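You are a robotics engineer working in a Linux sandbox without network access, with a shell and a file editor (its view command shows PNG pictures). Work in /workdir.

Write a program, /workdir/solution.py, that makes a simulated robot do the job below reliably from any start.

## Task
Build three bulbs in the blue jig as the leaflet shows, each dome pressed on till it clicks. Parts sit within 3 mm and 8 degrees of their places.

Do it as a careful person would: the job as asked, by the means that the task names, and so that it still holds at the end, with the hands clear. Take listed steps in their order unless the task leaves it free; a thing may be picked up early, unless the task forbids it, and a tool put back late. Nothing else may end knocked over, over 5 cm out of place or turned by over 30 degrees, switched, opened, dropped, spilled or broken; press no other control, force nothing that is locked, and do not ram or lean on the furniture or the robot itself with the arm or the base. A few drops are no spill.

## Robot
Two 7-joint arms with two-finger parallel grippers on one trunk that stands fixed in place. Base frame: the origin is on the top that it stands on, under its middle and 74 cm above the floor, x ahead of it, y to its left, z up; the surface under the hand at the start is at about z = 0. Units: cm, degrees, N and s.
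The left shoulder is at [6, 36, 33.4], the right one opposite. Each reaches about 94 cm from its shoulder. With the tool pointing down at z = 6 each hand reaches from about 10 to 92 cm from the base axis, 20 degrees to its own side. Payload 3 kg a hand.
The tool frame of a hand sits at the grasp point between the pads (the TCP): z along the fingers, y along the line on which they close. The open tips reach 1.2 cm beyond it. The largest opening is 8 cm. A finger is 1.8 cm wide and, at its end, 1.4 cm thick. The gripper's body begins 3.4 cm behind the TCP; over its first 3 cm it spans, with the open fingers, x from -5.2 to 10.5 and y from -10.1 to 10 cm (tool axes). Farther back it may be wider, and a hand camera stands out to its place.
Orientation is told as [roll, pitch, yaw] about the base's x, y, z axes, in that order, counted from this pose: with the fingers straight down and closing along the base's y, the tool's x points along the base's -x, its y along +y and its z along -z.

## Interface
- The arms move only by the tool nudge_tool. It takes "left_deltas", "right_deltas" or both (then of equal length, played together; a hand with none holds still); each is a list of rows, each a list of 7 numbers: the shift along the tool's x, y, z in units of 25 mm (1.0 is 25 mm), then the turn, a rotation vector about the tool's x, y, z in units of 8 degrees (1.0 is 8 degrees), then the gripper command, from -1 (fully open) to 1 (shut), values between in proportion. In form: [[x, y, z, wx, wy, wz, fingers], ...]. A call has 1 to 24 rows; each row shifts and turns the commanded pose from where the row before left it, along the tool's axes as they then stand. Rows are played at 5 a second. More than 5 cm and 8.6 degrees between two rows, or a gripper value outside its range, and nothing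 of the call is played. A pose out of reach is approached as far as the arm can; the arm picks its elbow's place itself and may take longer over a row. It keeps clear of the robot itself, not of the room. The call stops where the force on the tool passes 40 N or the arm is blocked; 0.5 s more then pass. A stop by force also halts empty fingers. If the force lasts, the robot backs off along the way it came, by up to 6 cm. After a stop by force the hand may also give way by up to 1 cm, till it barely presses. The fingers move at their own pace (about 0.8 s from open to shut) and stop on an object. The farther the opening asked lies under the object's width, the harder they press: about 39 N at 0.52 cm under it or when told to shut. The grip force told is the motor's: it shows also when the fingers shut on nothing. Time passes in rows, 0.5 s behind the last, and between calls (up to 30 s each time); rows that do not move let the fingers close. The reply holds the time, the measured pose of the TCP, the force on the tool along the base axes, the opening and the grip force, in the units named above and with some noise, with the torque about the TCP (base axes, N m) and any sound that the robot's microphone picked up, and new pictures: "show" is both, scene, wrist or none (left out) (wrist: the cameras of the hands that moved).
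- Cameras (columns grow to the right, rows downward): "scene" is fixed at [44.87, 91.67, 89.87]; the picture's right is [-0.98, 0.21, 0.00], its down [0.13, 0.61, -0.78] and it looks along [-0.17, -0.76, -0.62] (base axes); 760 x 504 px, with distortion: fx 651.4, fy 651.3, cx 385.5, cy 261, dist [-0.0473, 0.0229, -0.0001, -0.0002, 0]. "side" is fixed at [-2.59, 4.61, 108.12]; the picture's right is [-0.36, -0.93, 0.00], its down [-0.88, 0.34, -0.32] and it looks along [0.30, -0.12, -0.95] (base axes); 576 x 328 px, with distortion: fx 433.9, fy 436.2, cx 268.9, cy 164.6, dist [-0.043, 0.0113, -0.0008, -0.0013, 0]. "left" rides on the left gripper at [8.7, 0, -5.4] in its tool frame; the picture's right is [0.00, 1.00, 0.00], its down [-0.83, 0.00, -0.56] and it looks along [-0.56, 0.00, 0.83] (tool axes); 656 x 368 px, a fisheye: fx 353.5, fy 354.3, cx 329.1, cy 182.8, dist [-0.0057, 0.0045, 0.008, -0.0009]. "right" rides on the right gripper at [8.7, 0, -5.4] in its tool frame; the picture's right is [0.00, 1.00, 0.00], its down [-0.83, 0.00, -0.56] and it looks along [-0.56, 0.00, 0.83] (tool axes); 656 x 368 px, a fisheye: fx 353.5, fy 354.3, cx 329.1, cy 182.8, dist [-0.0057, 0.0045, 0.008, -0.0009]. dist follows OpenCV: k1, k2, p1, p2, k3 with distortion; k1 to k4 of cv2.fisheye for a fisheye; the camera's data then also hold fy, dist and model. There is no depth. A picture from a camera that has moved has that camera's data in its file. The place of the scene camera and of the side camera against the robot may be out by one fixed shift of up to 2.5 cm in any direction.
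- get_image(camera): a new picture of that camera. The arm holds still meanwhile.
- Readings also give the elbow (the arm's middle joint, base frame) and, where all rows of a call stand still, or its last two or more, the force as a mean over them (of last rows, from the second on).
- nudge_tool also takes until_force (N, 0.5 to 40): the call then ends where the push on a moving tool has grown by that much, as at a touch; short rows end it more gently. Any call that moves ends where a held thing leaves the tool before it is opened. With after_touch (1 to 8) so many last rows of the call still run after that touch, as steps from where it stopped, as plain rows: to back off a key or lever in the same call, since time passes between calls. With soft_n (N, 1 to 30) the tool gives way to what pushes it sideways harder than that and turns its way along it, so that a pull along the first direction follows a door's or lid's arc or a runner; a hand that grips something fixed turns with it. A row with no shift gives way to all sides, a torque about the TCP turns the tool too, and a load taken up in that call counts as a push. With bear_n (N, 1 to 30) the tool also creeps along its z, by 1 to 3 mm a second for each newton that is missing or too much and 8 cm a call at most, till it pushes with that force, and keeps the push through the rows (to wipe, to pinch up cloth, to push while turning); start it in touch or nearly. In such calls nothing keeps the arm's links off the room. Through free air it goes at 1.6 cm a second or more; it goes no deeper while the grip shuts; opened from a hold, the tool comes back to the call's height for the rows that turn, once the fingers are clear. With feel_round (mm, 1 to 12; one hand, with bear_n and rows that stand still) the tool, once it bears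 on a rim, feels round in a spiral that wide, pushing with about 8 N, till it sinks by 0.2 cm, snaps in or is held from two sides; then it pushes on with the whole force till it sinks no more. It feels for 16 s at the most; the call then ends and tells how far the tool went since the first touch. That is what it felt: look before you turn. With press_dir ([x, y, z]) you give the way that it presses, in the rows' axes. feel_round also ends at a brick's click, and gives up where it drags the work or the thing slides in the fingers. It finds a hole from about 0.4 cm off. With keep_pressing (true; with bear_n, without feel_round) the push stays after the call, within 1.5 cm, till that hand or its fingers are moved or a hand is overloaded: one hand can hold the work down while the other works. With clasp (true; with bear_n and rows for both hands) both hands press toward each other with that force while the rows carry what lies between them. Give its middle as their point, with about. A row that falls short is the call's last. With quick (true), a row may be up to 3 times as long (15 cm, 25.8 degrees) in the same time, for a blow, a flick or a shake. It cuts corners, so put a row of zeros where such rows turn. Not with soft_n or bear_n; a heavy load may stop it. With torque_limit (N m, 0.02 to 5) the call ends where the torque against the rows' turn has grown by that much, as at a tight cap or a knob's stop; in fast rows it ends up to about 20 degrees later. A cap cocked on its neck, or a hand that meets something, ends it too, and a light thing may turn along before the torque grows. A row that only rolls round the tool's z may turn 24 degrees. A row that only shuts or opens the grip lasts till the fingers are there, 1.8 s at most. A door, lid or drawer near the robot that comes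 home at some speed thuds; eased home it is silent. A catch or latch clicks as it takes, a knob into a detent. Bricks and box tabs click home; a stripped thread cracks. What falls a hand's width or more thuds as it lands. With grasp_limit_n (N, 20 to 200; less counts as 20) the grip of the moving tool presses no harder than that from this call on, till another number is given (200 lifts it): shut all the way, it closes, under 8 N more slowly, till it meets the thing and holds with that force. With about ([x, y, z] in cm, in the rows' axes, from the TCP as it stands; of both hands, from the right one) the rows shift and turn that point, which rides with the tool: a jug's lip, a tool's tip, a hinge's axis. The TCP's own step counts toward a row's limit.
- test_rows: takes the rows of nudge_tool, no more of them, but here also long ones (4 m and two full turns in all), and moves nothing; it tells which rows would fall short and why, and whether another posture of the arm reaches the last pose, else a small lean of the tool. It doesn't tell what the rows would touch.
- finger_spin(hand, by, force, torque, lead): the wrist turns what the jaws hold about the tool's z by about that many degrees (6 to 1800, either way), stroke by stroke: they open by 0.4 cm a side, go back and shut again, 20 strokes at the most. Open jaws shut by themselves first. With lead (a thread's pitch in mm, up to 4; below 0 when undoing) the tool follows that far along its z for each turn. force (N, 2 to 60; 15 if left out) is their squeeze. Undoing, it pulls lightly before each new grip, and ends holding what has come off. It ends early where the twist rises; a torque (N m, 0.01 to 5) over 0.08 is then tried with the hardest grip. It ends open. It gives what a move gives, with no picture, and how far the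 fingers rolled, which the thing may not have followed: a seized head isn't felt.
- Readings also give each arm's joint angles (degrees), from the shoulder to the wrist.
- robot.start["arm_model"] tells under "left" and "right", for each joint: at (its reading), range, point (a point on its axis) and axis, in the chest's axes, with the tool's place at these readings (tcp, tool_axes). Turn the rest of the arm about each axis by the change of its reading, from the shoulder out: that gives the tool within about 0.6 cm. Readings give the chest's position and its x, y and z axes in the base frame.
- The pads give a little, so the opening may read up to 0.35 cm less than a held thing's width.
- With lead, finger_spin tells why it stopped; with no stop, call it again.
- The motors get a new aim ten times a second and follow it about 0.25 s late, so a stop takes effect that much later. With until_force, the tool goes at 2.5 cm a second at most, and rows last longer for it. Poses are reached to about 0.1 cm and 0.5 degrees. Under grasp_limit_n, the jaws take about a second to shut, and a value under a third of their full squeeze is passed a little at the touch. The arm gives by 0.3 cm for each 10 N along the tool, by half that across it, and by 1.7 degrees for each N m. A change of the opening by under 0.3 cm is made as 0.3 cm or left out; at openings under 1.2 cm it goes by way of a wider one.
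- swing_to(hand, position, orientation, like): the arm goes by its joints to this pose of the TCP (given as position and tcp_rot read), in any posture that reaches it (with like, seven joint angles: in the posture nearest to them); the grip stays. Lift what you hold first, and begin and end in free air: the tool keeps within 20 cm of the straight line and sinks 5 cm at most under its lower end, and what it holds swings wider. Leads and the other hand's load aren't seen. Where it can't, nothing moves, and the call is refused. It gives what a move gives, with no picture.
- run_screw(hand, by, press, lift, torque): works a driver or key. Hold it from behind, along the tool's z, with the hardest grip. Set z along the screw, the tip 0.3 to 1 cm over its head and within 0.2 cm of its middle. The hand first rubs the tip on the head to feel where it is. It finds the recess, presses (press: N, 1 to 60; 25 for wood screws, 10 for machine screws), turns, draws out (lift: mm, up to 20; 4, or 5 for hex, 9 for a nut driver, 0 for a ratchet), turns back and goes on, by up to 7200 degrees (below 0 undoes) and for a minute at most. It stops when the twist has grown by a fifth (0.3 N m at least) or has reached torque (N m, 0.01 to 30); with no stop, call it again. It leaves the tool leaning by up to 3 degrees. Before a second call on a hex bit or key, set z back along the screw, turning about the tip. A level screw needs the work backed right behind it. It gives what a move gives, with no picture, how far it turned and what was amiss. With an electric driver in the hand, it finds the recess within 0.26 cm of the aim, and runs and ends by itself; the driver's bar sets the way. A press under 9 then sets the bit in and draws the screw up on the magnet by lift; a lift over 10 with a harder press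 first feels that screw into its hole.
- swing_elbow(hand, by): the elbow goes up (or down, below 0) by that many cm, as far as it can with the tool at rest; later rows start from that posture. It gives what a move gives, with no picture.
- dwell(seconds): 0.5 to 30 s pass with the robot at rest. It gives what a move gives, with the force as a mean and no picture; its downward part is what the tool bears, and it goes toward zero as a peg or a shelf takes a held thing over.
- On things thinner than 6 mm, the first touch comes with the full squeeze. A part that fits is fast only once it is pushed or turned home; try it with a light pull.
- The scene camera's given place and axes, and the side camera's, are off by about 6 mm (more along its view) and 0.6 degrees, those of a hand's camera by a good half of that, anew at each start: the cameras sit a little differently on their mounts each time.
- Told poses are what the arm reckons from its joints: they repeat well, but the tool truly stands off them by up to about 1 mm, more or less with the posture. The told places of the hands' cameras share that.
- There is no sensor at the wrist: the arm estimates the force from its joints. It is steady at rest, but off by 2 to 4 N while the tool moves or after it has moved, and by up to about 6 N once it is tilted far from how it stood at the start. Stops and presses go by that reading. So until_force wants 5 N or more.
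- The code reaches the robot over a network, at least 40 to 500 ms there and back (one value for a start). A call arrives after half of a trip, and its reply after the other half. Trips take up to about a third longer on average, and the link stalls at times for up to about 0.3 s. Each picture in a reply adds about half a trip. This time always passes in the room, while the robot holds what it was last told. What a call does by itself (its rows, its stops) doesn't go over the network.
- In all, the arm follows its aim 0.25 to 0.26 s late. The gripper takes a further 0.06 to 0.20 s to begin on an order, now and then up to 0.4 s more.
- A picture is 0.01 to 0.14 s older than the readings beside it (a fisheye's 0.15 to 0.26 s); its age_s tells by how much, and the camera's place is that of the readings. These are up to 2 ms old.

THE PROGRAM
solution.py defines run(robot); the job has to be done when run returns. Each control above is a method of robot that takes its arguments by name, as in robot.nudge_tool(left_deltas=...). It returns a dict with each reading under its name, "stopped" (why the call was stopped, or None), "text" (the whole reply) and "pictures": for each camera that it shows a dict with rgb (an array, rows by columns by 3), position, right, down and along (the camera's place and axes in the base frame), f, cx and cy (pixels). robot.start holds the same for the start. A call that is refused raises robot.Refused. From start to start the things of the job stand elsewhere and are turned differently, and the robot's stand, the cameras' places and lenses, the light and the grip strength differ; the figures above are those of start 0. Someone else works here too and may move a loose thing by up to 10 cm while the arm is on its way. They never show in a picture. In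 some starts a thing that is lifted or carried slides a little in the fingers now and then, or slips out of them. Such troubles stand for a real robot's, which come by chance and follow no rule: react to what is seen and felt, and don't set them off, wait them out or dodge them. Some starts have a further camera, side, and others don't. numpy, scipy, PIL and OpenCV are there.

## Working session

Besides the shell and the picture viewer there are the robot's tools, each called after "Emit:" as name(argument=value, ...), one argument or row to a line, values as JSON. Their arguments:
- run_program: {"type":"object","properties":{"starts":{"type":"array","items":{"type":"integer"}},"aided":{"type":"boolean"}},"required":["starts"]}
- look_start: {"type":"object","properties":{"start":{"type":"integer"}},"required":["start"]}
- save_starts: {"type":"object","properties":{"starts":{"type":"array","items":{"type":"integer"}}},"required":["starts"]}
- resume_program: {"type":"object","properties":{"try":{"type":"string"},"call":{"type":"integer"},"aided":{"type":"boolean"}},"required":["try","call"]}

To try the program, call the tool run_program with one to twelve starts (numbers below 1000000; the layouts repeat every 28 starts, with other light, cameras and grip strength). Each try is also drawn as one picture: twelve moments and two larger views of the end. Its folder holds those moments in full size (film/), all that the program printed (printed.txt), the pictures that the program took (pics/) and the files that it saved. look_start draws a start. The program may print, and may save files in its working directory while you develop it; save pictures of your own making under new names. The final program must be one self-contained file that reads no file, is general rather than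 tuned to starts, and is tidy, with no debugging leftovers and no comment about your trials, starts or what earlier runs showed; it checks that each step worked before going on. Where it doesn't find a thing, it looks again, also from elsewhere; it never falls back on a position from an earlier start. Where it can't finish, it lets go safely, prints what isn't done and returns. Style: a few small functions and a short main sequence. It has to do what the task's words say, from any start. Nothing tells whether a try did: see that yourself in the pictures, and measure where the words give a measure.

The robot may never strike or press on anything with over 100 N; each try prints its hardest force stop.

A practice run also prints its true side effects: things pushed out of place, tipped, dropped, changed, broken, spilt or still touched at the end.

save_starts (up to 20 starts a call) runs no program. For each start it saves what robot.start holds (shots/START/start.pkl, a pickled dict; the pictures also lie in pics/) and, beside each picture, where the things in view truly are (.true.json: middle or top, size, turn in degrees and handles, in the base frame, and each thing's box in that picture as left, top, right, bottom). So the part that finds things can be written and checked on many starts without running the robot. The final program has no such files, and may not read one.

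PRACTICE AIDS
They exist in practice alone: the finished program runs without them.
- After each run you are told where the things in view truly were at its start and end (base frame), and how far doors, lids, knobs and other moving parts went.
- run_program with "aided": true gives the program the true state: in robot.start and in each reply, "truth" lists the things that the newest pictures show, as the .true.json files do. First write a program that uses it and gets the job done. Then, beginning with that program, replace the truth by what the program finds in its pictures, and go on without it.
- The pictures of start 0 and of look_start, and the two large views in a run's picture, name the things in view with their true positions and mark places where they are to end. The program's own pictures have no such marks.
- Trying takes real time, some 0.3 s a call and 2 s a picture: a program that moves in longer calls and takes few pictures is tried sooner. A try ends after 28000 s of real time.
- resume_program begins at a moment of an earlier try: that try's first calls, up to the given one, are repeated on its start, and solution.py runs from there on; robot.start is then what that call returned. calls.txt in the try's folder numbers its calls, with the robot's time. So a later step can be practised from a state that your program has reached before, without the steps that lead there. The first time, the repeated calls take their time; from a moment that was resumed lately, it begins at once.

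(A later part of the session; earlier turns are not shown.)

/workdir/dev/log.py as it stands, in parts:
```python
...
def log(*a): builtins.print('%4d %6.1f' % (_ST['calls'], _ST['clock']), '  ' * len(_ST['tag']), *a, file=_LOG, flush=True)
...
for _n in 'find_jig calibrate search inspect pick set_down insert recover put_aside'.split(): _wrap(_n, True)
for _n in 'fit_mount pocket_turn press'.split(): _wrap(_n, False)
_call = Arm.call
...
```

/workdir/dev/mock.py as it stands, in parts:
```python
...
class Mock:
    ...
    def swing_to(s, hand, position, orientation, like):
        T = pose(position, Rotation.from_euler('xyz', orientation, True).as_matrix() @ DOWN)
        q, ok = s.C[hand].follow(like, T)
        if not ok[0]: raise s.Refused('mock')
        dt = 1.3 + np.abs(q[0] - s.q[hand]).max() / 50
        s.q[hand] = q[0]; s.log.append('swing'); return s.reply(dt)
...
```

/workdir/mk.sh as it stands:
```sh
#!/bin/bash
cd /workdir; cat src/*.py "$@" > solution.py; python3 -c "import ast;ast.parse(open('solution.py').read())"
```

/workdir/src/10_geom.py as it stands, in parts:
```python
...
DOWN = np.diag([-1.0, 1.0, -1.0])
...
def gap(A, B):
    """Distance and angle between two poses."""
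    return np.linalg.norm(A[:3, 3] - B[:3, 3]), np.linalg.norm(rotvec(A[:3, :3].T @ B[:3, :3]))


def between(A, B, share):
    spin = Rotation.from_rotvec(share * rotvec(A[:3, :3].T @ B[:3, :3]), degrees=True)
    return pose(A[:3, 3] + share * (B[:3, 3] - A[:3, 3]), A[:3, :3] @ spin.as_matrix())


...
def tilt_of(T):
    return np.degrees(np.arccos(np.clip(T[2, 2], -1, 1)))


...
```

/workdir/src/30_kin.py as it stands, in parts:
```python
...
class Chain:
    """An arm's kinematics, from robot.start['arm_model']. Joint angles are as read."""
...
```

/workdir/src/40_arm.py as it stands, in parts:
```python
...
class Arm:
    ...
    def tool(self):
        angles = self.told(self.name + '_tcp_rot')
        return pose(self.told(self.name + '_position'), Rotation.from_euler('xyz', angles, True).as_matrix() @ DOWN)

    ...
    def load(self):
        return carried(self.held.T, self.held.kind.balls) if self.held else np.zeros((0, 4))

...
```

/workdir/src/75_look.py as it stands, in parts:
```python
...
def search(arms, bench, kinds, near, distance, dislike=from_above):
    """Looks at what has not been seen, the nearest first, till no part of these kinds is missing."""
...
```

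```bash
cd /workdir && for s in 84 106 93 109; do echo == $s; grep -c REFUSED runs/017_start$s/log.txt; grep REFUSED runs/017_start$s/log.txt | head -5 | sed 's/  */ /g; s/other.*w / w/' | cut -c1-230; done; for s in 94 98; do echo == $s;  grep REFUSED runs/017_start$s/log.txt | head -5 | sed 's/  */ /g; s/other.*w / w/' | cut -c1-230; done; tail -12 runs/017_start94/log.txt | cut -c1-200
```

```text
== 84
36
 310 523.2 REFUSED swing_to left from T[11.63 11.79 13.74][ -3.7 -0.6 -59.9] [ -15.8 18.6 103. 157.4 143. -28.5 -119.6] to [ 29.16 -21.85 13.4 ] [ 62.91 27.81 5.52 111.07 -3.89 41.29 -17.52]  w0.78
 311 525.1 REFUSED swing_to left from T[10.53 8.85 17.17][-12. -2. -59.9] [ -31.1 22.3 119. 155.7 147.1 -28.3 -123.9] to [ 29.16 -21.85 13.4 ] [ 62.91 27.81 5.52 111.07 -3.89 41.29 -17.52]  w0.78
 311 525.1 REFUSED swing_to left from T[10.53 8.85 17.17][-12. -2. -59.9] [ -31.1 22.3 119. 155.7 147.1 -28.3 -123.9] to [ 29.16 -21.84 30.4 ] [ 62.15 14.31 6.57 104.01 -1.84 61.77 -18.86]  w0.78
 311 525.1 REFUSED swing_to left from T[10.53 8.85 17.17][-12. -2. -59.9] [ -31.1 22.3 119. 155.7 147.1 -28.3 -123.9] to [37.16 -1.84 27.4 ] [ 50.51 -5.67 0.01 134.36 0. 51.31 -37.72]  w0.78
 312 528.3 REFUSED swing_to left from T[19.7 -1.09 29.98][-37.3 -13.6 -56.7] [ -45.6 38.7 122.9 141.5 144.8 -28.5 -139.1] to [ 29.16 -21.84 17.4 ] [ 62.63 23.82 5.89 110.59 -3.32 45.75 -17.9 ]  w0.78
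== 106
36
 218 361.2 REFUSED swing_to left from T[26.93 20.24 13.85][ -3.2 -0.7 125.9] [ 121.4 10.9 -90.9 152.3 -157.4 -27.1 -43.5] to [ 29.16 -13.02 13.4 ] [ 67.86 16.84 -3.08 129.1 1.59 34.09 -28.5 ]  w0.79
 219 363.1 REFUSED swing_to left from T[29.73 19.32 17.19][-12.3 -2.5 126.4] [ 143.4 16.7 -115.5 151.9 -152.1 -28. -48.9] to [ 29.16 -13.02 13.4 ] [ 67.86 16.84 -3.08 129.1 1.59 34.09 -28.5 ]  w0.79
 219 363.1 REFUSED swing_to left from T[29.73 19.32 17.19][-12.3 -2.5 126.4] [ 143.4 16.7 -115.5 151.9 -152.1 -28. -48.9] to [37.15 6.98 27.4 ] [ 56.35 -17.13 -13.28 145.97 -5.01 50.83 -45.29]  w0.79
 219 363.1 REFUSED swing_to left from T[29.73 19.32 17.19][-12.3 -2.5 126.4] [ 143.4 16.7 -115.5 151.9 -152.1 -28. -48.9] to [ 19.15 -13.02 23.4 ] [ 74.65 0.69 0.33 133.44 -0.01 45.87 -17.11]  w0.79
 219 363.1 REFUSED swing_to left from T[29.73 19.32 17.19][-12.3 -2.5 126.4] [ 143.4 16.7 -115.5 151.9 -152.1 -28. -48.9] to [ 39.15 -13.02 23.4 ] [ 61.88 13.76 -6.23 115.84 1.91 50.5 -37.48]  w0.79
== 93
84
 86 136.2 REFUSED swing_to left from T[ 20.41 -15.2 24.18][ -0.1 -0.3 -120.2] [ -3.7 75.8 99.2 122.1 -73.3 89.8 -0.7] to [15.36 4.78 10.15] [-35.14 84.69 85.22 161.58 -92.86 83.46 6.38]  w7.99
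 87 138.1 REFUSED swing_to left from T[15.34 4.83 19.13][ 0.1 0.1 -120. ] [-36.7 82.7 103.7 160.9 -74.8 87.6 4.7] to [15.36 4.78 10.15] [-35.14 84.69 85.22 161.58 -92.86 83.46 6.38]  w7.99
 88 139.4 REFUSED swing_to left from T[ 5.31 4.75 20.18][ 0.2 -0.1 -120. ] [-20.3 85.4 106.3 162.6 -73.3 90.7 23. ] to [15.36 4.78 10.15] [-35.14 84.69 85.22 161.58 -92.86 83.46 6.38]  w7.99
 89 140.7 REFUSED swing_to left from T[ 5.3 4.74 29.12][ 0.5 -0.1 -120. ] [-18.3 82.7 122.2 156.3 -57.7 96. 21.7] to [15.36 4.78 10.15] [-35.14 84.69 85.22 161.58 -92.86 83.46 6.38]  w7.99
 90 141.9 REFUSED swing_to left from T[15.42 4.78 40.17][ -0.2 0.1 -119.9] [-29. 78.2 133.8 141.7 -46.9 104.9 3.5] to [15.36 4.78 10.15] [-35.14 84.69 85.22 161.58 -92.86 83.46 6.38]  w7.99
== 109
36
 173 273.3 REFUSED swing_to left from T[34.8 12.09 28.74][-19.9 -24.4 -32. ] [ -89.7 27. 137.4 143.7 151.4 -28. -144.8] to [ 29.19 -21.82 11.15] [ 64.73 30.14 3.56 111.1 -2.85 38.85 24.78]  w5.69
 173 273.3 REFUSED swing_to left from T[34.8 12.09 28.74][-19.9 -24.4 -32. ] [ -89.7 27. 137.4 143.7 151.4 -28. -144.8] to [ 39.19 -21.82 21.15] [58.12 27.45 2.34 98.4 -1.33 54.18 15.72]  w5.69
 173 273.3 REFUSED swing_to left from T[34.8 12.09 28.74][-19.9 -24.4 -32. ] [ -89.7 27. 137.4 143.7 151.4 -28. -144.8] to [ 29.19 -21.82 41.15] [64.07 11.19 4.55 92.35 -0.91 76.5 23.5 ]  w5.69
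 174 275.7 REFUSED swing_to left from T[49.46 7.11 42.19][-29.9 -41.1 -30.9] [ -69.7 28.9 115.9 116.7 149.4 -28.1 -155. ] to [ 29.19 -21.82 11.15] [ 64.73 30.14 3.56 111.1 -2.85 38.85 24.78]  w5.69
 174 275.7 REFUSED swing_to left from T[49.46 7.11 42.19][-29.9 -41.1 -30.9] [ -69.7 28.9 115.9 116.7 149.4 -28.1 -155. ] to [37.19 -1.82 25.15] [ 52.27 -3.75 -1.76 135.84 -0.15 47.91 5.37]  w5.69
== 94
 420 674.6 REFUSED swing_to right from T[ 45.98 -54.97 10.16][ 0. 0. -29.9] [-26.1 9.3 0.7 148.4 -0.3 22.3 4.8] to [ 30.57 -20.13 14.82] [ -50.33 11.2 88.94 148.65 158. -27. -151.25]  w1.09
 420 674.6 REFUSED swing_to right from T[ 45.98 -54.97 10.16][ 0. 0. -29.9] [-26.1 9.3 0.7 148.4 -0.3 22.3 4.8] to [ 37.66 -20.39 21.22] [ -4.76 -6.6 43.39 143.72 158. -27. -168.71]  w1.09
 421 677.5 REFUSED swing_to right from T[ 50.98 -34.91 24.12][ 0.2 0.1 -29.9] [-11.3 -9.4 12.7 143.7 3.2 45.6 28.8] to [ 29.09 -21.81 11.5 ] [ -19.25 12.29 57.96 149.26 155.85 -26.17 -147.55]  w1.09
 421 677.5 REFUSED swing_to right from T[ 50.98 -34.91 24.12][ 0.2 0.1 -29.9] [-11.3 -9.4 12.7 143.7 3.2 45.6 28.8] to [ 30.57 -20.13 14.82] [ -50.33 11.2 88.94 148.65 158. -27. -151.25]  w1.09
 421 677.5 REFUSED swing_to right from T[ 50.98 -34.91 24.12][ 0.2 0.1 -29.9] [-11.3 -9.4 12.7 143.7 3.2 45.6 28.8] to [ 37.66 -20.39 21.22] [ -4.76 -6.6 43.39 143.72 158. -27. -168.71]  w1.09
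== 98
 180 280.8 REFUSED swing_to left from T[37.27 6.46 24.49][-18.5 -18. -24.2] [ -51. 16.4 100.7 132.4 154.9 -27.2 -138. ] to [24.3 2.06 15.15] [ 56.23 -7. 5.69 158.76 1.47 28.21 -43.73]  w5.67
 180 280.8 REFUSED swing_to left from T[37.27 6.46 24.49][-18.5 -18. -24.2] [ -51. 16.4 100.7 132.4 154.9 -27.2 -138. ] to [24.3 2.06 28.15] [ 56.56 -24.89 5.06 152.11 2.67 52.73 -44.8 ]  w5.67
 181 282.9 REFUSED swing_to left from T[39.5 2.58 34.84][-28.2 -27.8 -24.6] [ -66.1 22.8 121.3 126.8 148.8 -28.4 -132.4] to [24.3 2.06 15.15] [ 56.23 -7. 5.69 158.76 1.47 28.21 -43.73]  w5.67
 181 282.9 REFUSED swing_to left from T[39.5 2.58 34.84][-28.2 -27.8 -24.6] [ -66.1 22.8 121.3 126.8 148.8 -28.4 -132.4] to [24.3 2.06 28.15] [ 56.56 -24.89 5.06 152.11 2.67 52.73 -44.8 ]  w5.67
 181 282.9 REFUSED swing_to left from T[39.5 2.58 34.84][-28.2 -27.8 -24.6] [ -66.1 22.8 121.3 126.8 148.8 -28.4 -132.4] to [32.51 21.98 25.41] [ 37.99 -41.59 -11.45 168. -9.49 53.06 -69.21]  w5.67
 421  677.5  REFUSED swing_to right from T[ 50.98 -34.91  24.12][  0.2   0.1 -29.9] [-11.3  -9.4  12.7 143.7   3.2  45.6  28.8] to [ 41.55 -23.85  22.68] [ -18.89   -6.78   49.41  140.62  158.    -27.
 421  677.5  REFUSED swing_to right from T[ 50.98 -34.91  24.12][  0.2   0.1 -29.9] [-11.3  -9.4  12.7 143.7   3.2  45.6  28.8] to [ 32.56 -19.9   24.24] [  26.41  -19.54   20.    152.95  158.    -27.
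 421  677.5  REFUSED swing_to right from T[ 50.98 -34.91  24.12][  0.2   0.1 -29.9] [-11.3  -9.4  12.7 143.7   3.2  45.6  28.8] to [ 45.46 -18.82  33.68] [  10.41  -14.76   22.43  133.54  158.    -27.
 422  683.4  REFUSED swing_to right from T[ 68.53 -18.68  39.88][ 27.9 -49.    4.3] [ -7.4   1.6  27.5 121.3  80.1   9.6 -60. ] to [ 29.09 -21.81  11.5 ] [ -19.25   12.29   57.96  149.26  155.85  -26.
 422  683.4  REFUSED swing_to right from T[ 68.53 -18.68  39.88][ 27.9 -49.    4.3] [ -7.4   1.6  27.5 121.3  80.1   9.6 -60. ] to [ 67.49 -14.24  41.08] [ -13.33    6.94   42.73  110.28  117.98   -8.
 422  683.4  REFUSED swing_to right from T[ 68.53 -18.68  39.88][ 27.9 -49.    4.3] [ -7.4   1.6  27.5 121.3  80.1   9.6 -60. ] to [ 30.57 -20.13  14.82] [ -50.33   11.2    88.94  148.65  158.    -27.
 422  683.4  recover   <plan right <plate [ 46.01 -55.02  -0.02] yaw0 tilt0.0 m1.00 d22> cost4.2 sock2 goal[ 29.09 -21.81   7.1 ] g[  0.   0. -30.]>
 423  685.4    put_aside right 
 424  688.2      ! ght ha  thing left the tool; the commanded pose thud [ 54.15 -57.72  16.69] w 0.0 foot 15.04
 424  688.2      STUCK the right arm was stopped on its way: stopped (right hand): the held thing left the tool; the commanded pose is now the measured one
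 424  688.2    STUCK the right arm was stopped on its way: stopped (right hand): the held thing left the tool; the commanded pose is now the measured one
 426  692.7  real 862.2748732566833 cpu 31.290466312
```

```bash
cd /workdir && sed 's/  */ /g' runs/017_start98/trace.txt | awk '$1>=168 && $1<=186' | grep swing | cut -c1-150; echo; sed 's/  */ /g' runs/017_start109/trace.txt | awk '$1>=158 && $1<=186' | grep swing | cut -c1-150;  grep REFUSED runs/017_start109/log.txt | sed -n '6,14p' | sed 's/  */ /g; s/other.*w / w/' | cut -c1-230
```

```text
 168 263.9 pick l swing off1 T[42.77 32.28 19.35][ -3.3 -16.5 -22.5] w7.75 F [-2. 0. -1.] [ -86. 14. 96. 140. 157. -27. -175.] 
 169 265.5 pick l swing off4 T[26.74 34.7 10.11][ 0.2 -0. -21. ] w7.75 F [-1. 1. 0.] [ -71. 10. 86. 162. 149. -20. -157.] 
 179 278.3 l swing off1 T[27.17 34.52 14.03][ -0.4 -0.6 -21.1] w5.67 F [-1. 0. -1.] [-109. 12. 121. 160. 157. -27. -168.] 
 180 280.8 l swing off3 T[37.27 6.46 24.49][-18.5 -18. -24.2] w5.67 F [-1. 4. 0.] [ -51. 16. 101. 132. 155. -27. -138.] 
 181 282.9 l swing off9 T[39.5 2.58 34.84][-28.2 -27.8 -24.6] w5.67 F [-2. 3. -2.] [ -66. 23. 121. 127. 149. -28. -132.] 
 182 286.9 l swing off4 T[ 44.22 -14.64 55.81][-14.5 -73.9 -66. ] w5.67 F [-2. 4. 2.] [ -3. -13. 61. 119. 70. -4. -84.] 
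 183 289.7 l swing off13 T[24.23 2.07 11.13][ -0.3 -0.1 -104.2] w5.67 F [-1. 0. -1.] [ 44. 1. 18. 159. 0. 20. -43.] 

 160 251.9 inspect l swing off2 T[31.2 19.45 17.34][ 9.8 33.2 -32.1] w7.18 F [2. 2. 1.] [ 43. -6. -10. 149. -1. 70. 1.] 
 164 260.2 pick l swing off5 T[28.5 21.1 13.75][ -1.8 -2.2 -29.5] w7.77 F [0. 1. 2.] [ -47. 13. 88. 152. 154. -28. -145.] 
 165 261.9 pick l swing off3 T[27.8 21.93 10.17][ -0.2 0.1 -29. ] w7.77 F [-1. 1. 1.] [ -18. 14. 59. 152. 151. -24. -141.] 
 173 273.3 l swing off7 T[34.8 12.09 28.74][-19.9 -24.4 -32. ] w5.69 F [-2. 1. 3.] [ -90. 27. 137. 144. 151. -28. -145.] 
 174 275.7 l swing off9 T[49.46 7.11 42.19][-29.9 -41.1 -30.9] w5.69 F [-2. -1. 2.] [ -70. 29. 116. 117. 149. -28. -155.] 
 175 279.0 l swing off10 T[41.46 3.63 55.66][-38.8 -51.6 -30.7] w5.69 F [-5. 0. 2.] [ -89. 32. 147. 117. 148. -28. -143.] 
 177 283.2 put_aside l swing off10 T[42.61 1.13 68.25][-48. -61.8 -29.7] w5.69 F [-4. -1. 4.] [ -82. 30. 145. 101. 146. -28. -144.] 
 178 285.3 put_aside l swing off9 T[43.04 -0.22 74.57][-53. -66.5 -29.5] w5.69 F [-4. -2. 4.] [ -73. 29. 141. 91. 144. -28. -143.] 
 179 287.2 put_aside l swing off10 T[43.17 -1.52 88.26][ 27.6 81.9 -63.6] w5.69 F [-6. -1. 6.] [ -52. 24. 129. 67. 141. -28. -147.] 
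 180 289.4 put_aside l swing off71 T[ 48.82 -15.88 77.79][ 41.9 80.6 -47.6] w5.69 F [-4. -0. 5.] [ -4. 24. 87. 62. 120. -25. -147.] 
 181 292.4 l swing off3 T[ 48.4 -16.31 87.88][ 34.1 67.4 -50.7] w5.69 F [-6. -0. 4.] [ 18. 32. 88. 40. 97. -27. -146.] 
 174 275.7 REFUSED swing_to left from T[49.46 7.11 42.19][-29.9 -41.1 -30.9] [ -69.7 28.9 115.9 116.7 149.4 -28.1 -155. ] to [ 39.19 -21.82 21.15] [58.12 27.45 2.34 98.4 -1.33 54.18 15.72]  w5.69
 174 275.7 REFUSED swing_to left from T[49.46 7.11 42.19][-29.9 -41.1 -30.9] [ -69.7 28.9 115.9 116.7 149.4 -28.1 -155. ] to [ 54.76 -23.41 52.82] [ -2.49 29.52 59.73 88.9 73.27 35.37 -65.11]  w5.69
 174 275.7 REFUSED swing_to left from T[49.46 7.11 42.19][-29.9 -41.1 -30.9] [ -69.7 28.9 115.9 116.7 149.4 -28.1 -155. ] to [ 64.23 -16.86 51.14] [ -2.49 29.52 59.73 88.9 73.27 5.37 -65.11]  w5.69
 174 275.7 REFUSED swing_to left from T[49.46 7.11 42.19][-29.9 -41.1 -30.9] [ -69.7 28.9 115.9 116.7 149.4 -28.1 -155. ] to [ 42.24 -23.96 70.49] [ -2.49 4.52 59.73 88.9 73.27 35.37 -65.11]  w5.69
 174 275.7 REFUSED swing_to left from T[49.46 7.11 42.19][-29.9 -41.1 -30.9] [ -69.7 28.9 115.9 116.7 149.4 -28.1 -155. ] to [ 51.51 -17.41 73.08] [ -2.49 4.52 59.73 88.9 73.27 5.37 -65.11]  w5.69
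 175 279.0 REFUSED swing_to left from T[41.46 3.63 55.66][-38.8 -51.6 -30.7] [ -89. 32.1 147.2 116.8 148. -28.3 -143.2] to [37.19 -1.82 25.15] [ 52.27 -3.75 -1.76 135.84 -0.15 47.91 5.37]  w5.69
 175 279.0 REFUSED swing_to left from T[41.46 3.63 55.66][-38.8 -51.6 -30.7] [ -89. 32.1 147.2 116.8 148. -28.3 -143.2] to [ 29.19 -21.82 20.15] [ 64.33 21.24 4.11 109.91 -1.97 48.92 24.2 ]  w5.69
 176 280.2 REFUSED swing_to left from T[41.46 3.62 55.64][-38.8 -51.6 -30.7] [ -89. 32. 147.1 116.8 148.1 -28.3 -143.2] to [41.98 -1.04 18.07] [ 68. 8.35 -22.08 133.51 5.29 39.06 -3.09]  w5.69
 176 280.2 REFUSED swing_to left from T[41.46 3.62 55.64][-38.8 -51.6 -30.7] [ -89. 32. 147.1 116.8 148.1 -28.3 -143.2] to [51.98 -1.04 19.07] [ 60.42 18.71 -22.41 117.46 10.07 45.82 -13.1 ]  w5.69
```

```bash
cd /workdir && cat > dev/t_ref.py <<'EOF'
exec(open('/workdir/dev/lib.py').read())
import re
st = pickle.load(open('/workdir/shots/0/start.pkl', 'rb'))
C = {h: Chain(st['arm_model'][h], np.array(st['chest position'])) for h in ('left', 'right')}
def feats(h, a, b):
    q = np.linspace(a, b, 41); T = C[h].tool(q); way = T[:, :3, 3]
    chord = np.linspace(way[0], way[-1], 60)
    dev = np.linalg.norm(way[:, None] - chord, axis=2).min(1).max()
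    dev2 = np.linalg.norm(way - np.linspace(way[0], way[-1], 41), axis=1).max()
    sink = min(way[0, 2], way[-1, 2]) - way[:, 2].min()
    tilt = np.degrees(np.arccos(-T[:, 2, 2]))
    up = T[0, :3, :3].T @ Z; t2 = np.degrees(np.arccos(np.clip((T[:, :3, :3] @ up)[:, 2], -1, 1)))
    sl = max(gap(t, between(T[0], T[-1], s))[1] for t, s in zip(T, np.linspace(0, 1, 41)))
    return np.array([dev, dev2, sink, tilt.max() - max(tilt[0], tilt[-1]), t2.max() - t2[-1], sl, t2[-1], np.abs(b - a).max()])
acc, ref = [], []
for run in sorted(sum((glob.glob(f'/workdir/runs/{r}_*') for r in sys.argv[1:]), [])):
    f = open(run + '/calls.pkl', 'rb'); prev = None
    while True:
        try: c, a, r = pickle.load(f)
        except EOFError: break
        if c == 'swing_to' and prev and not r['stopped']:
            h = a['hand']; loaded = prev[h + '_finger_force'] > 5 and prev[h + '_width'] > 0.3
            acc.append((loaded, feats(h, np.array(prev[h + '_joint angles']), np.array(r[h + '_joint angles']))))
        if 'left_width' in r: prev = r
    for l in open(run + '/log.txt'):
        if 'REFUSED' in l:
            v = [np.array(x.split(), float) for x in re.findall(r'\[([^\]]*)\]', l)]; h = l.split('swing_to ')[1].split()[0]; w = float(l.split()[-1])
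            ref.append((0.3 < w < 6, feats(h, v[2], v[4]), run[-3:], v[2], v[4]))
print('dev dev2 sink tiltx uptiltx slerp endtilt dq')
for L in (False, True):
    A = np.array([f for l, f in acc if l == L]); print('accepted loaded', L, len(A)); print(np.percentile(A, [90, 97, 100], axis=0).round())
    R = np.array([x[1] for x in ref if x[0] == L]); print('refused', len(R)); print(np.percentile(R, [0, 3, 10, 50], axis=0).round())
for x in sorted([x for x in ref if x[0]], key=lambda x: x[1][4])[:8]: print(x[1].round(), x[2], x[3].round(), x[4].round())
print()
for l, f in sorted([x for x in acc if x[0]], key=lambda x: -x[1][4])[:6]: print(f.round())
EOF
python3 dev/t_ref.py 017
```

```text
dev dev2 sink tiltx uptiltx slerp endtilt dq
accepted loaded False 433
[[ 13.  13.   0.   0.   2.   8.  34.  91.]
 [ 15.  16.   1.   2.   4.  41.  50. 116.]
 [ 16.  21.   3.  30.  30. 180.  69. 176.]]
refused 12
[[ 0.  0.  0.  0.  0.  0.  0. 18.]
 [ 1.  1.  0.  0.  0.  0.  0. 19.]
 [ 1.  1.  0.  0.  0.  0.  0. 22.]
 [ 4.  4.  0.  0.  0.  4. 10. 41.]]
accepted loaded True 124
[[  3.   4.   0.   1.   1.   7.  39.  82.]
 [  9.   9.   0.   5.   9.  18.  70. 110.]
 [ 13.  14.   2.  16.  16.  31.  78. 140.]]
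refused 209
[[  1.   1.   0.   0.   0.   2.   0.  29.]
 [  3.   4.   0.   0.   0.   6.   1.  57.]
 [  5.   6.   0.   0.   0.   9.  10.  72.]
 [ 11.  13.   0.  11.   0.  26.  39. 143.]]
[ 4.  4.  0.  0.  0. 10. 60. 72.] 106 [ 150.   32. -133.  148. -143.  -30.  -61.] [109.  24. -68. 113. -71.   2. -45.]
[ 3.  6.  0.  1.  0. 12. 60. 72.] 106 [ 150.   32. -133.  148. -143.  -30.  -61.] [109.  24. -68. 113. -71.  32. -45.]
[ 2.  4.  0.  1.  0.  8. 85. 74.] 106 [ 147.   39. -144.  121. -147.  -28.  -59.] [ 87.  26. -73. 109. -73.  -4. -32.]
[  1.   5.   0.   0.   0.  10. 116.  77.] 106 [ 112.   24. -117.   84. -150.  -28.  -55.] [ 87.   1. -73. 109. -73.  -4. -32.]
[ 10.  13.   0.   0.   0.   2. 128.  75.] 106 [ 112.   24. -117.   84. -150.  -28.  -55.] [ 70.  -7. -59.  66. -75.  -4. -30.]
[ 15.  16.   0.   7.   0.  14. 142.  72.] 106 [  88.   24. -104.   60. -142.  -28.  -55.] [ 16. -18. -59.  70. -75.  18. -27.]
[ 15.  15.   0.  20.   0.   7. 141.  84.] 106 [  88.   24. -104.   60. -142.  -28.  -55.] [  4.   7. -52.  33. -71.  48. -28.]
[  8.   8.   0.  12.   0.   8. 113.  55.] 106 [  57.   33. -107.   34. -113.  -28.  -53.] [  4.   7. -52.  58. -71.  18. -28.]

[ 13.  14.   0.  16.  16.  17.   0. 106.]
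[  6.   7.   0.   0.  15.  31.  66. 108.]
[  1.   1.   0.   0.  12.  12.   0. 140.]
[ 4.  4.  0. 10. 10. 10.  0. 44.]
[  1.   2.   0.   0.   9.   9.   0. 114.]
[ 3.  4.  0.  6.  6.  6.  0. 62.]
```

```bash
cd /workdir && cat runs/017_*/trace.txt | grep -o "swing off[0-9]*" | sed 's/swing off//' | sort -n | awk '{a[int($1/5)*5]++} END {for (k in a) print k, a[k]}' | sort -n | tr '\n' ';'; echo; for s in 84 93 94 98 106 109; do sed 's/  */ /g' runs/017_start$s/trace.txt | awk '{ if (match($0,/off[0-9]+/) && substr($0,RSTART+3,RLENGTH-3)+0 > 14) print "'$s'", $0}' | cut -c1-160; done | head -30; sed 's/  */ /g' runs/017_start109/trace.txt | awk '$1>=159 && $1<=164' | cut -c1-160; sed 's/  */ /g' runs/017_start106/trace.txt | awk '$1>=205 && $1<=212' | cut -c1-160
```

```text
0 492;5 44;10 16;15 4;20 1;70 1;
93  263 403.0 r swing off15 T[56.55 5.5 43.14][ 71.9 -19.2 -85. ] w5.64 F [-0. 3. 0.] [ 56. 1. -22. 116. -113. 8. -120.] 
93  301 465.9 l swing off17 T[ 27.61 -11.58 53.99][ -8. -69.8 -99.7] w5.68 F [2. 4. 1.] [ 16. -21. 34. 112. -140. -29. 98.] 
94  158 271.5 pick l swing off21 T[58.22 63.42 46.29][ 0.7 -5.4 40.4] w7.78 F [ 2. -1. -0.] [-47. 2. 20. 99. -1. 74. 13.] 
98  226 345.7 r swing off16 T[24.29 2.05 13.43][-0.2 0.2 88.3] w0.78 F [-0. 0. -2.] [ 45. 1. 19. 152. -1. 27. -23.] 
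106  220 365.7 l swing off15 T[37.85 19.63 27.16][-34.7 -11.6 125.2] w0.79 F [-1. 1. -2.] [ 150. 32. -133. 148. -143. -30. -61.] 
109  180 289.4 put_aside l swing off71 T[ 48.82 -15.88 77.79][ 41.9 80.6 -47.6] w5.69 F [-4. -0. 5.] [ -4. 24. 87. 62. 120. -25. -147.] 
 159 248.1 insert l get_i T[ 30.89 -16.87 12.02][ 19.3 30.6 -62.7] w7.18 F [2. 1. 1.] 
 160 251.9 inspect l swing off2 T[31.2 19.45 17.34][ 9.8 33.2 -32.1] w7.18 F [2. 2. 1.] [ 43. -6. -10. 149. -1. 70. 1.] 
 161 253.1 inspect l dwell T[31.22 19.42 17.33][ 9.8 33.3 -32.1] w7.18 F [2. 1. 1.] 
 162 253.1 inspect l get_i T[31.22 19.42 17.33][ 9.8 33.3 -32.1] w7.18 F [2. 1. 1.] 
 163 255.6 pick l nudge n1 g7.80 grasp=20 T[31.22 19.42 17.33][ 9.8 33.3 -32.1] w7.77 F [2. 2. 1.] 
 164 260.2 pick l swing off5 T[28.5 21.1 13.75][ -1.8 -2.2 -29.5] w7.77 F [0. 1. 2.] [ -47. 13. 88. 152. 154. -28. -145.] 
 205 343.2 pick l swing off1 T[56.42 37.51 44.4 ][ 23.4 -71.4 -72.7] w2.95 F [-1. 2. 1.] [ 59. -45. -73. 142. -95. -7. -16.] 
 206 345.8 pick l swing off1 T[25.93 20.74 10.11][ -0.2 -0.2 123.9] w2.95 F [-1. -0. -1.] [ 91. 13. -62. 154. -150. -23. -54.] 
 207 347.0 pick l dwell T[25.95 20.72 10.13][ -0.2 -0.1 124.1] w2.95 F [-0. 0. -1.] 
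 208 347.0 pick l get_i T[25.95 20.72 10.13][ -0.2 -0.1 124.1] w2.95 F [-0. 0. -1.] 
 209 348.2 pick l nudge n1 g3.00 T[26.04 20.78 10.16][ -0.2 -0.1 125.7] w2.95 F [-0. -0. -1.] 
 210 349.2 pick l nudge n1 g3.00 T[26.12 20.63 10.15][ 0.2 0.4 126.1] w2.95 F [ 0. 0. -2.] 
 211 350.1 pick l nudge n1 g3.00 T[26.03 20.55 10.13][ 0.3 -0.4 126.2] w2.95 F [ 1. 1. -2.] 
 212 353.1 pick l nudge n6 g3.00 until=8 T[26.03 20.73 4.32][ -0.2 -0.3 126.1] w2.95 F [-2. 1. 1.] 
```

```bash
cd /workdir && cat > dev/e20.py <<'EOF'

def run(robot):
    np.set_printoptions(precision=0, suppress=True, linewidth=200)
    reading = dict(robot.start)
    st = pickle.loads(MODEL)
    reading['arm_model'] = st; 
    C = Chain(st['left'], np.array(reading['chest position']))
    a = np.array(reading['left_joint angles']); b = np.array([64.73, 30.14, 3.56, 111.1, -2.85, 38.85, 24.78])
    def sw(q):
        T = C.tool(q)[0]; ang = Rotation.from_matrix(T[:3, :3] @ DOWN).as_euler('xyz', True)
        try:
            r = robot.swing_to(hand='left', position=T[:3, 3].tolist(), orientation=ang.tolist(), like=q.tolist())
            return 'ok off%.0f t%.1f %s' % (np.abs(q - r['left_joint angles']).max(), r['clock'], r['stopped'] or '')
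        except robot.Refused as e: return 'REF'
    s = 0
    while s < 1:
        for step in (1, .7, .5, .35, .25, .15, .1, .05, .02):
            t = min(s + step, 1); q = a + t * (b - a); res = sw(q)
            if res != 'REF': break
        T = C.tool(q)[0]
        print('%.2f' % t, q, T[:3, 3], 'tilt%.0f' % (180 - tilt_of(T)), res); s = t
EOF
python3 - <<'EOF'
import pickle
d=pickle.load(open('/workdir/shots/25/start.pkl','rb'))
open('/workdir/dev/model.py','w').write('import pickle\nMODEL = %r\n' % pickle.dumps(d['arm_model'],2))
EOF
./mk.sh dev/model.py dev/e20.py && python3 -c "import solution"
```

```text
(no output)
```

Emit:
resume_program(
  try="017_start109",
  call=173,
)

```text
start 109: the program ran to its end; ended at 281 s after 5 calls; force stops 0; side effects: bulb body is still touched; picture: runs/018_start109/film.png
truly, at the start (base frame, cm): bulb body middle [42.6, 6.4, 3.4], turned -44.0 degrees; bulb driver middle [44.6, 14.9, 1.5], turned 13.0 degrees; diode plate middle [44.5, -40.6, 0.7], turned 63.0 degrees; bulb body middle [27.7, 21.8, 4.0], turned -75.0 degrees; bulb driver middle [13.8, -8.3, 1.5], turned -159.0 degrees; diode plate middle [37.9, -57.1, 0.7], turned -150.0 degrees; bulb body middle [28.1, 7.9, 4.0], turned -3.0 degrees; bulb driver middle [19.9, -3.2, 1.5], turned -171.0 degrees; diode plate middle [27.7, -36.8, 0.7], turned 146.0 degrees; opal dome middle [16.1, -21.5, 2.1], turned -81.0 degrees; opal dome middle [40.8, -15.3, 2.1], turned 160.0 degrees; leaflet middle [59.9, -12.9, 13.3], turned -95.0 degrees; scrap tray middle [32.2, 46.0, 1.5], turned -90.0 degrees
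truly, at the end (base frame, cm): bulb body middle [29.2, -13.0, 4.6], turned -92.0 degrees; bulb driver middle [44.6, 14.9, 1.5], turned 13.0 degrees; diode plate middle [44.5, -40.6, 0.7], turned 63.0 degrees; bulb body middle [29.0, -21.8, 8.3], turned -92.0 degrees; bulb driver middle [13.8, -8.3, 1.5], turned -159.0 degrees; diode plate middle [37.9, -57.1, 0.7], turned -150.0 degrees; bulb body middle [29.2, -4.2, 4.6], turned -89.0 degrees; bulb driver middle [19.9, -3.2, 1.5], turned -171.0 degrees; diode plate middle [27.7, -36.8, 0.7], turned 146.0 degrees; opal dome middle [16.1, -21.5, 2.1], turned -81.0 degrees; opal dome middle [40.8, -15.3, 2.1], turned 160.0 degrees; leaflet middle [59.9, -12.9, 13.3], turned -95.0 degrees
0.35 [-36.  28.  91. 132.  97.  -5. -85.] [45. -5. 27.] tilt51 ok off3 t276.7 
1.00 [ 65.  30.   4. 111.  -3.  39.  25.] [ 29. -22.  11.] tilt0 ok off1 t280.6
```

```bash
cd /workdir && python3 - <<'EOF'
s=open('dev/e20.py').read()
s=s[:s.index("    s = 0\n")]+'''    at = lambda t: a + t * (b - a)
    print('fwd', [(round(t, 2), sw(at(t))[:8]) for t in np.arange(.1, 1.01, .1)])
    for t0 in (1, .6, .4, .2, 0):
        out = []
        for t in (0, .2, .3, .4, .5, .6, .8, 1):
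            if t == t0: continue
            if sw(at(t0)) == 'REF':
                for u in np.linspace(cur, t0, 8)[1:]: sw(at(u))
            res = sw(at(t)); cur = t0 if res == 'REF' else t
            out.append('%.1f:%s' % (t, res.split(' t')[0][3:] or 'REF'))
        print(t0, *out)
    print([round(180 - tilt_of(C.tool(at(t))[0])) for t in np.arange(0, 1.01, .1)])
    print([C.tool(at(t))[0, :3, 3].round().tolist() for t in np.arange(0, 1.01, .2)])
'''
s=s.replace("    at = lambda","    cur = 1\n    at = lambda")
open('dev/e20.py','w').write(s)
EOF
./mk.sh dev/model.py dev/e20.py && python3 -c "import solution"
```

```text
(no output)
```

Emit:
resume_program(
  try="017_start109",
  call=173,
)

```text
start 109: the program ran to its end; ended at 389 s after 87 calls; force stops 0; side effects: bulb body is still touched; picture: runs/019_start109/film.png
truly, at the start (base frame, cm): bulb body middle [42.6, 6.4, 3.4], turned -44.0 degrees; bulb driver middle [44.6, 14.9, 1.5], turned 13.0 degrees; diode plate middle [44.5, -40.6, 0.7], turned 63.0 degrees; bulb body middle [27.7, 21.8, 4.0], turned -75.0 degrees; bulb driver middle [13.8, -8.3, 1.5], turned -159.0 degrees; diode plate middle [37.9, -57.1, 0.7], turned -150.0 degrees; bulb body middle [28.1, 7.9, 4.0], turned -3.0 degrees; bulb driver middle [19.9, -3.2, 1.5], turned -171.0 degrees; diode plate middle [27.7, -36.8, 0.7], turned 146.0 degrees; opal dome middle [16.1, -21.5, 2.1], turned -81.0 degrees; opal dome middle [40.8, -15.3, 2.1], turned 160.0 degrees; leaflet middle [59.9, -12.9, 13.3], turned -95.0 degrees; scrap tray middle [32.2, 46.0, 1.5], turned -90.0 degrees
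truly, at the end (base frame, cm): bulb body middle [29.2, -13.0, 4.6], turned -92.0 degrees; bulb driver middle [44.6, 14.9, 1.5], turned 13.0 degrees; diode plate middle [44.5, -40.6, 0.7], turned 63.0 degrees; bulb body middle [35.9, 10.6, 26.5], turned -91.0 degrees; bulb driver middle [13.8, -8.3, 1.5], turned -159.0 degrees; diode plate middle [37.9, -57.1, 0.7], turned -150.0 degrees; bulb body middle [29.2, -4.2, 4.6], turned -89.0 degrees; bulb driver middle [19.9, -3.2, 1.5], turned -171.0 degrees; diode plate middle [27.7, -36.8, 0.7], turned 146.0 degrees; opal dome middle [16.1, -21.5, 2.1], turned -81.0 degrees; opal dome middle [23.0, -60.2, 2.1], turned -152.0 degrees; opal dome middle [40.8, -15.3, 2.1], turned 160.0 degrees; leaflet middle [59.9, -12.9, 13.3], turned -95.0 degrees; scrap tray middle [32.2, 46.0, 1.5], turned -90.0 degrees
fwd [(np.float64(0.1), 'ok off7 '), (np.float64(0.2), 'ok off6 '), (np.float64(0.3), 'ok off7 '), (np.float64(0.4), 'ok off1 '), (np.float64(0.5), 'ok off1 '), (np.float64(0.6), 'ok off1 '), (np.float64(0.7), 'ok off1 '), (np.float64(0.8), 'ok off0 '), (np.float64(0.9), 'ok off1 '), (np.float64(1.0), 'ok off0 ')]
1 0.0:REF 0.2:REF 0.3:REF 0.4:off1 0.5:off1 0.6:off1 0.8:off1
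0.6 0.0:REF 0.2:REF 0.3:REF 0.4:off1 0.5:off0 0.8:off0 1.0:off2
0.4 0.0:REF 0.2:off9 0.3:off7 0.5:off1 0.6:off1 0.8:off2 1.0:off1
0.2 0.0:off0 0.3:off6 0.4:off2 0.5:REF 0.6:REF 0.8:REF 1.0:REF
0 0.2:off6 0.3:off9 0.4:REF 0.5:REF 0.6:REF 0.8:REF 1.0:REF
[31, 39, 45, 49, 52, 51, 47, 40, 29, 16, 0]
[[35.0, 12.0, 29.0], [43.0, 3.0, 28.0], [45.0, -8.0, 26.0], [40.0, -18.0, 21.0], [32.0, -22.0, 14.0], [29.0, -22.0, 11.0]]
```

```bash
cd /workdir && cat > dev/brief.py <<'EOF'
"""One line per pick: what happened. usage: brief.py RUNPREFIX [start...]"""
import glob, sys, re
import numpy as np
for run in sorted(glob.glob(f'/workdir/runs/{sys.argv[1]}_*')):
    if len(sys.argv) > 2 and run.split('start')[1] not in sys.argv[2:]: continue
    print('==', run[14:]); cur = ''
    for l in open(run + '/log.txt'):
        m = re.match(r'\s*(\d+)\s+([\d.]+)\s+(.*)', l)
        if not m: print(l.rstrip()[:150]); continue
        n, t, s = m.groups(); s = re.sub(r'\s+', ' ', s).replace('[ ', '[').replace(' ]', ']')
        vec = lambda key: re.sub(r'(?<!\d)0\.', '.', re.search(key + r' \[([^\]]*)\]', s).group(1))
        if s.startswith('pick'):
            print(cur) if cur else 0
            g = re.search(r'<plan (\w+) <(\w+) \[([^\]]*)\].*cost([\d.]+) sock(\w+)', s); p = np.array(g[3].split(), float)
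            cur = f'{n} {g[1][0]} {g[2]} ({p[0]:.0f},{p[1]:.0f}) s{g[5][0]} c{g[4]}'
        elif s.startswith('SEAT'): cur += ' REL[' + vec('REL') + ']' + ('?' if not np.array(vec('shift').split(), float).any() else '')
        elif s.startswith('HELD'): cur += ' ' + s.split()[2]
        elif s.startswith('!'): cur += ' !' + (s.split('foot ')[1] if 'foot' in s else 'z' + s.split(']')[0].split()[-1]) + ''.join(' ' + w.upper() for w in ('snap', 'thud', 'left the', 'blocked', 'passed') if w in s)
        elif s.startswith('press'): cur += ' p' + s.split()[2]
        elif s.startswith('pocket_turn'): cur += ' turn%s/%.2f' % (s.split('[')[1].split('.')[0], float(s.split()[-1][:-1]))
        elif s.startswith('REFUSED'): cur += 'R' if cur.endswith('R') else ' R'
        elif s.startswith('STUCK'): cur += '' if cur.endswith(s[6:50] + '>') else ' <' + s[6:50] + '>'
        elif s.startswith('REFIT'): cur += ' REFIT-NO' * ('False' in s)
        elif s.startswith('real'): cur += f'\nend {t}s ' + re.sub(r'\.\d+', '', s)
        elif s.split()[0] in ('search', 'put_aside', 'recover', 'NO', 'NOTE'): cur += ' ' + (s[5:] if s.startswith('NOTE') else s.split()[0])
    print(cur)
EOF
python3 dev/brief.py 017 | cut -c1-260
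```

```text
== 017_start106
 search turn80/0.08
65 l body (23,-15) s1 c0.6 m0.85 REL[-.03 -.01 .] !1.15 turn-2/0.09 turn8/0.09
93 r body (24,14) s0 c1.5 m0.84 REL[.04 .03 -.04] !1.14 turn-2/0.10 turn70/0.03Traceback (most recent call last):
  File "/workdir/dev/brief.py", line 16, in <module>
    elif s.startswith('SEAT'): cur += ' REL[' + vec('REL') + ']' + ('?' if not np.array(vec('shift').split(), float).any() else '')
                                                                               ~~~~~~~~^^^^^^^^^^^^^^^^^^^^^^^^^^^^^
ValueError: could not convert string to float: '.'
```

```bash
cd /workdir && sed -i "s|vec = lambda key: re.sub(r'(?<!\\\\d)0\\\\.', '.', re.search(key + r' \\\\\[(\[^\\\\\]\]\*)\\\\\]', s).group(1))|XXX|" dev/brief.py && python3 - <<'EOF'
s=open('/workdir/dev/brief.py').read()
import re
a=s.index("        vec = ") if "        vec = " in s else s.index("        XXX"); b=s.index("\n",a)
s=s[:a]+"        vec = lambda key: ' '.join('%.0f' % (100 * float(x)) for x in re.search(key + r' \\[([^\\]]*)\\]', s).group(1).split())"+s[b:]
open('/workdir/dev/brief.py','w').write(s)
EOF
python3 dev/brief.py 017 | grep -v "^ *File\|^    \|Traceback\|^$\|run_path" | cut -c1-230
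```

```text
== 017_start106
 search turn80/0.08
65 l body (23,-15) s1 c0.6 m0.85 REL[-3 -1 0] !1.15 turn-2/0.09 turn8/0.09
93 r body (24,14) s0 c1.5 m0.84 REL[4 3 -4] !1.14 turn-2/0.10 turn70/0.03
127 l body (44,21) s2 c1.3 m0.79 REL[18 -14 -6]? !1.17 turn2/0.10
161 r driver (30,13) s0 c2.7 m0.92 REL[3 7 4] !z8.16 p-0.04
200 l driver (26,21) s1 c4.8 RRRRRRRRRRRR recover put_aside RRRRRRRRRRRR <the left arm finds no way> RRRRRRRRRRRR
end 386.6s real 525 cpu 26
== 017_start109
 search turn-2/0.09
77 r body (28,8) s0 c1.4 m0.86 REL[6 3 -7] !1.07 turn0/0.10 turn-48/0.03
110 l body (43,6) s1 c1.3 m0.89 REL[8 -5 -11] !1.14 turn6/0.07 m0.83 REL[7 -7 -14] !1.12 turn-2/0.07 turn-74/0.06
162 l body (28,22) s2 c3.3 RRRRRRRRRRRR recover put_aside RRRRRRRRRRRR <the left arm finds no way> RRRRRRRRRRRR
end 292.4s real 432 cpu 30
== 017_start84
 search turn38/0.09
68 l body (20,-9) s1 c0.6 m0.85 REL[5 -2 -4] !1.14 turn-2/0.06 turn32/0.10
95 l body (49,9) s0 c1.0 m0.85 REL[9 -5 -12] !1.13 turn2/0.08 turn60/0.05
126 r body (22,27) s2 c4.5 m0.83 REL[4 1 -13] !1.13 turn-8/0.10 m0.84 REL[5 -11 -16] !1.12 turn2/0.09
192 r driver (26,14) s0 c2.2 m0.91 REL[-6 0 -2] !z8.15 p-0.05
226 r driver (30,20) s1 c4.9 m0.88 REL[-5 1 4] !z8.19 p-0.03
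262 r driver (7,8) sN c6.5 m0.99 !-0.08
284 l driver (12,13) s2 c4.4 NO <there is no clear way> recover search
293 l driver (12,13) s2 c4.9 RRRRRRRRRRRR recover put_aside RRRRRRRRRRRR <the left arm finds no way> RRRRRRRRRRRR
end 556.7s real 735 cpu 44
== 017_start93
 search turn-82/0.01 turn-16/0.03
71 l body (40,-8) s1 c0.8 REFIT-NO <the body isn't where it was> recover search turn30/0.07
83 l body (15,5) s1 c2.8 RRRRRRRRRRRR <the left arm finds no way> recover turn4/0.07 search
103 r body (15,5) s0 c1.4 m0.82 REL[-1 -1 4] !1.09 turn-4/0.10 turn76/0.09
136 l body (45,8) s1 c1.3 m0.85 REL[3 -4 -3] !1.17 turn4/0.07
166 r body (42,-12) sN c6.2 m0.90 !-0.11 turn-38/0.09
191 r body (46,-53) s2 c4.0 RRRRRRRRRRRR recover put_aside m0.78 !-0.11 turn4/0.10
222 r body (12,13) s2 c4.7 RRRRRRRRRRRR recover put_aside m0.84 !-0.11 turn0/0.10
251 r body (12,13) s2 c5.0 RRRRRRRRRRRR recover put_aside m0.78 !-0.11 turn-6/0.11
279 l body (12,13) s2 c4.0 RRRRRRRRRRRR recover put_aside RRRRRRRRRRRR <the left arm finds no way> RRRRRRRRRRRR
end 476.2s real 716 cpu 57
== 017_start94
 search turn-4/0.10
68 l body (18,-10) s1 c0.6 m0.78 REL[8 -1 -6] !1.13 turn8/0.09 m0.77 REL[6 7 -1] !1.10 turn-2/0.07 turn-86/0.05
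122 r body (27,21) s0 c1.4 m0.93 REL[-6 1 3] !1.13 turn-2/0.10 turn-14/0.05
154 l body (50,16) s2 c1.3 m0.87 REL[2 -23 -16]? !2.84 m0.86 REL[9 -8 -16] !1.13 turn-2/0.09
201 l driver (18,-4) s2 c1.7 m0.87 REL[-3 -7 7] !z8.17 p-0.03
239 l driver (44,6) s1 c1.6 m0.89 REL[13 -2 -15] !z8.17 p-0.03
274 r driver (33,22) s0 c2.7 m0.91 REL[-1 -0 -2] !z8.15 p-0.05
315 l plate (23,-19) s0 c4.5 m0.80 REL[-11 -5 11] !7.05 !z9.91 p-0.01
351 l plate (12,-18) s1 c2.2 m0.94 REL[8 3 -3] !6.97 !z9.73 p0.03
382 r plate (16,-44) sN c11.0 m0.95 !0.20
408 r plate (46,-55) s2 c4.2 RRRRRRRRRRRR recover put_aside !15.04 THUD LEFT THE <the right arm was stopped on its way: stoppe>
end 692.7s real 862 cpu 31
== 017_start98
 search turn24/0.09
62 r body (14,10) s0 c1.7 m0.88 REL[5 0 -4] !1.17 turn0/0.09 turn-4/0.07
96 l body (38,18) s2 c1.9 m0.81 REL[4 -5 -2] !1.17 turn6/0.10 m0.82 REL[2 -6 -7] !1.16 turn0/0.10 turn-10/0.09
150 l body (27,35) s1 c4.7 <the left hand didn't get to its place: None> recover turn4/0.08 search
166 l body (27,35) s1 c4.8 RRRRRR m0.81 REL[10 -3 -7] !2.82 m0.83 REL[6 1 -9] !1.16 turn-2/0.09
212 r driver (40,-1) s1 c1.4 m0.91 REL[4 2 -13] !z8.23 p-0.05
250 r driver (40,-8) s0 c0.6 m0.91 REL[-0 -2 -1] !z8.17 p-0.03
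284 l driver (35,44) s2 c4.4 RRRRRRRRRRR m0.87 REL[-7 -3 9] !z8.19 p-0.03
325 r plate (12,2) s0 c4.7 m0.81 REL[-8 -1 6] !7.13 !z9.9 p-0.02
361 l plate (16,-19) s2 c4.0 m0.96 REL[-2 3 -2] !6.97 !z9.68 p-0.02
397 l plate (35,-21) s1 c0.9 m0.89 REL[6 0 -10] !7.01 !z9.69 p-0.01
427 l dome (33,-8) s2 c2.2 m0.56 REL[15 5 -10] !7.34 !z12.68 SNAP p0.03
461 l dome (10,-9) s1 c2.6 m0.38 REL[-2 10 12] !7.59 !z12.68 SNAP p0.03
496 l dome (8,-20) s0 c5.3 m0.65 REL[27 3 3] !7.42 !z12.65 SNAP p-0.00
end 777.6s real 1005 cpu 39
```

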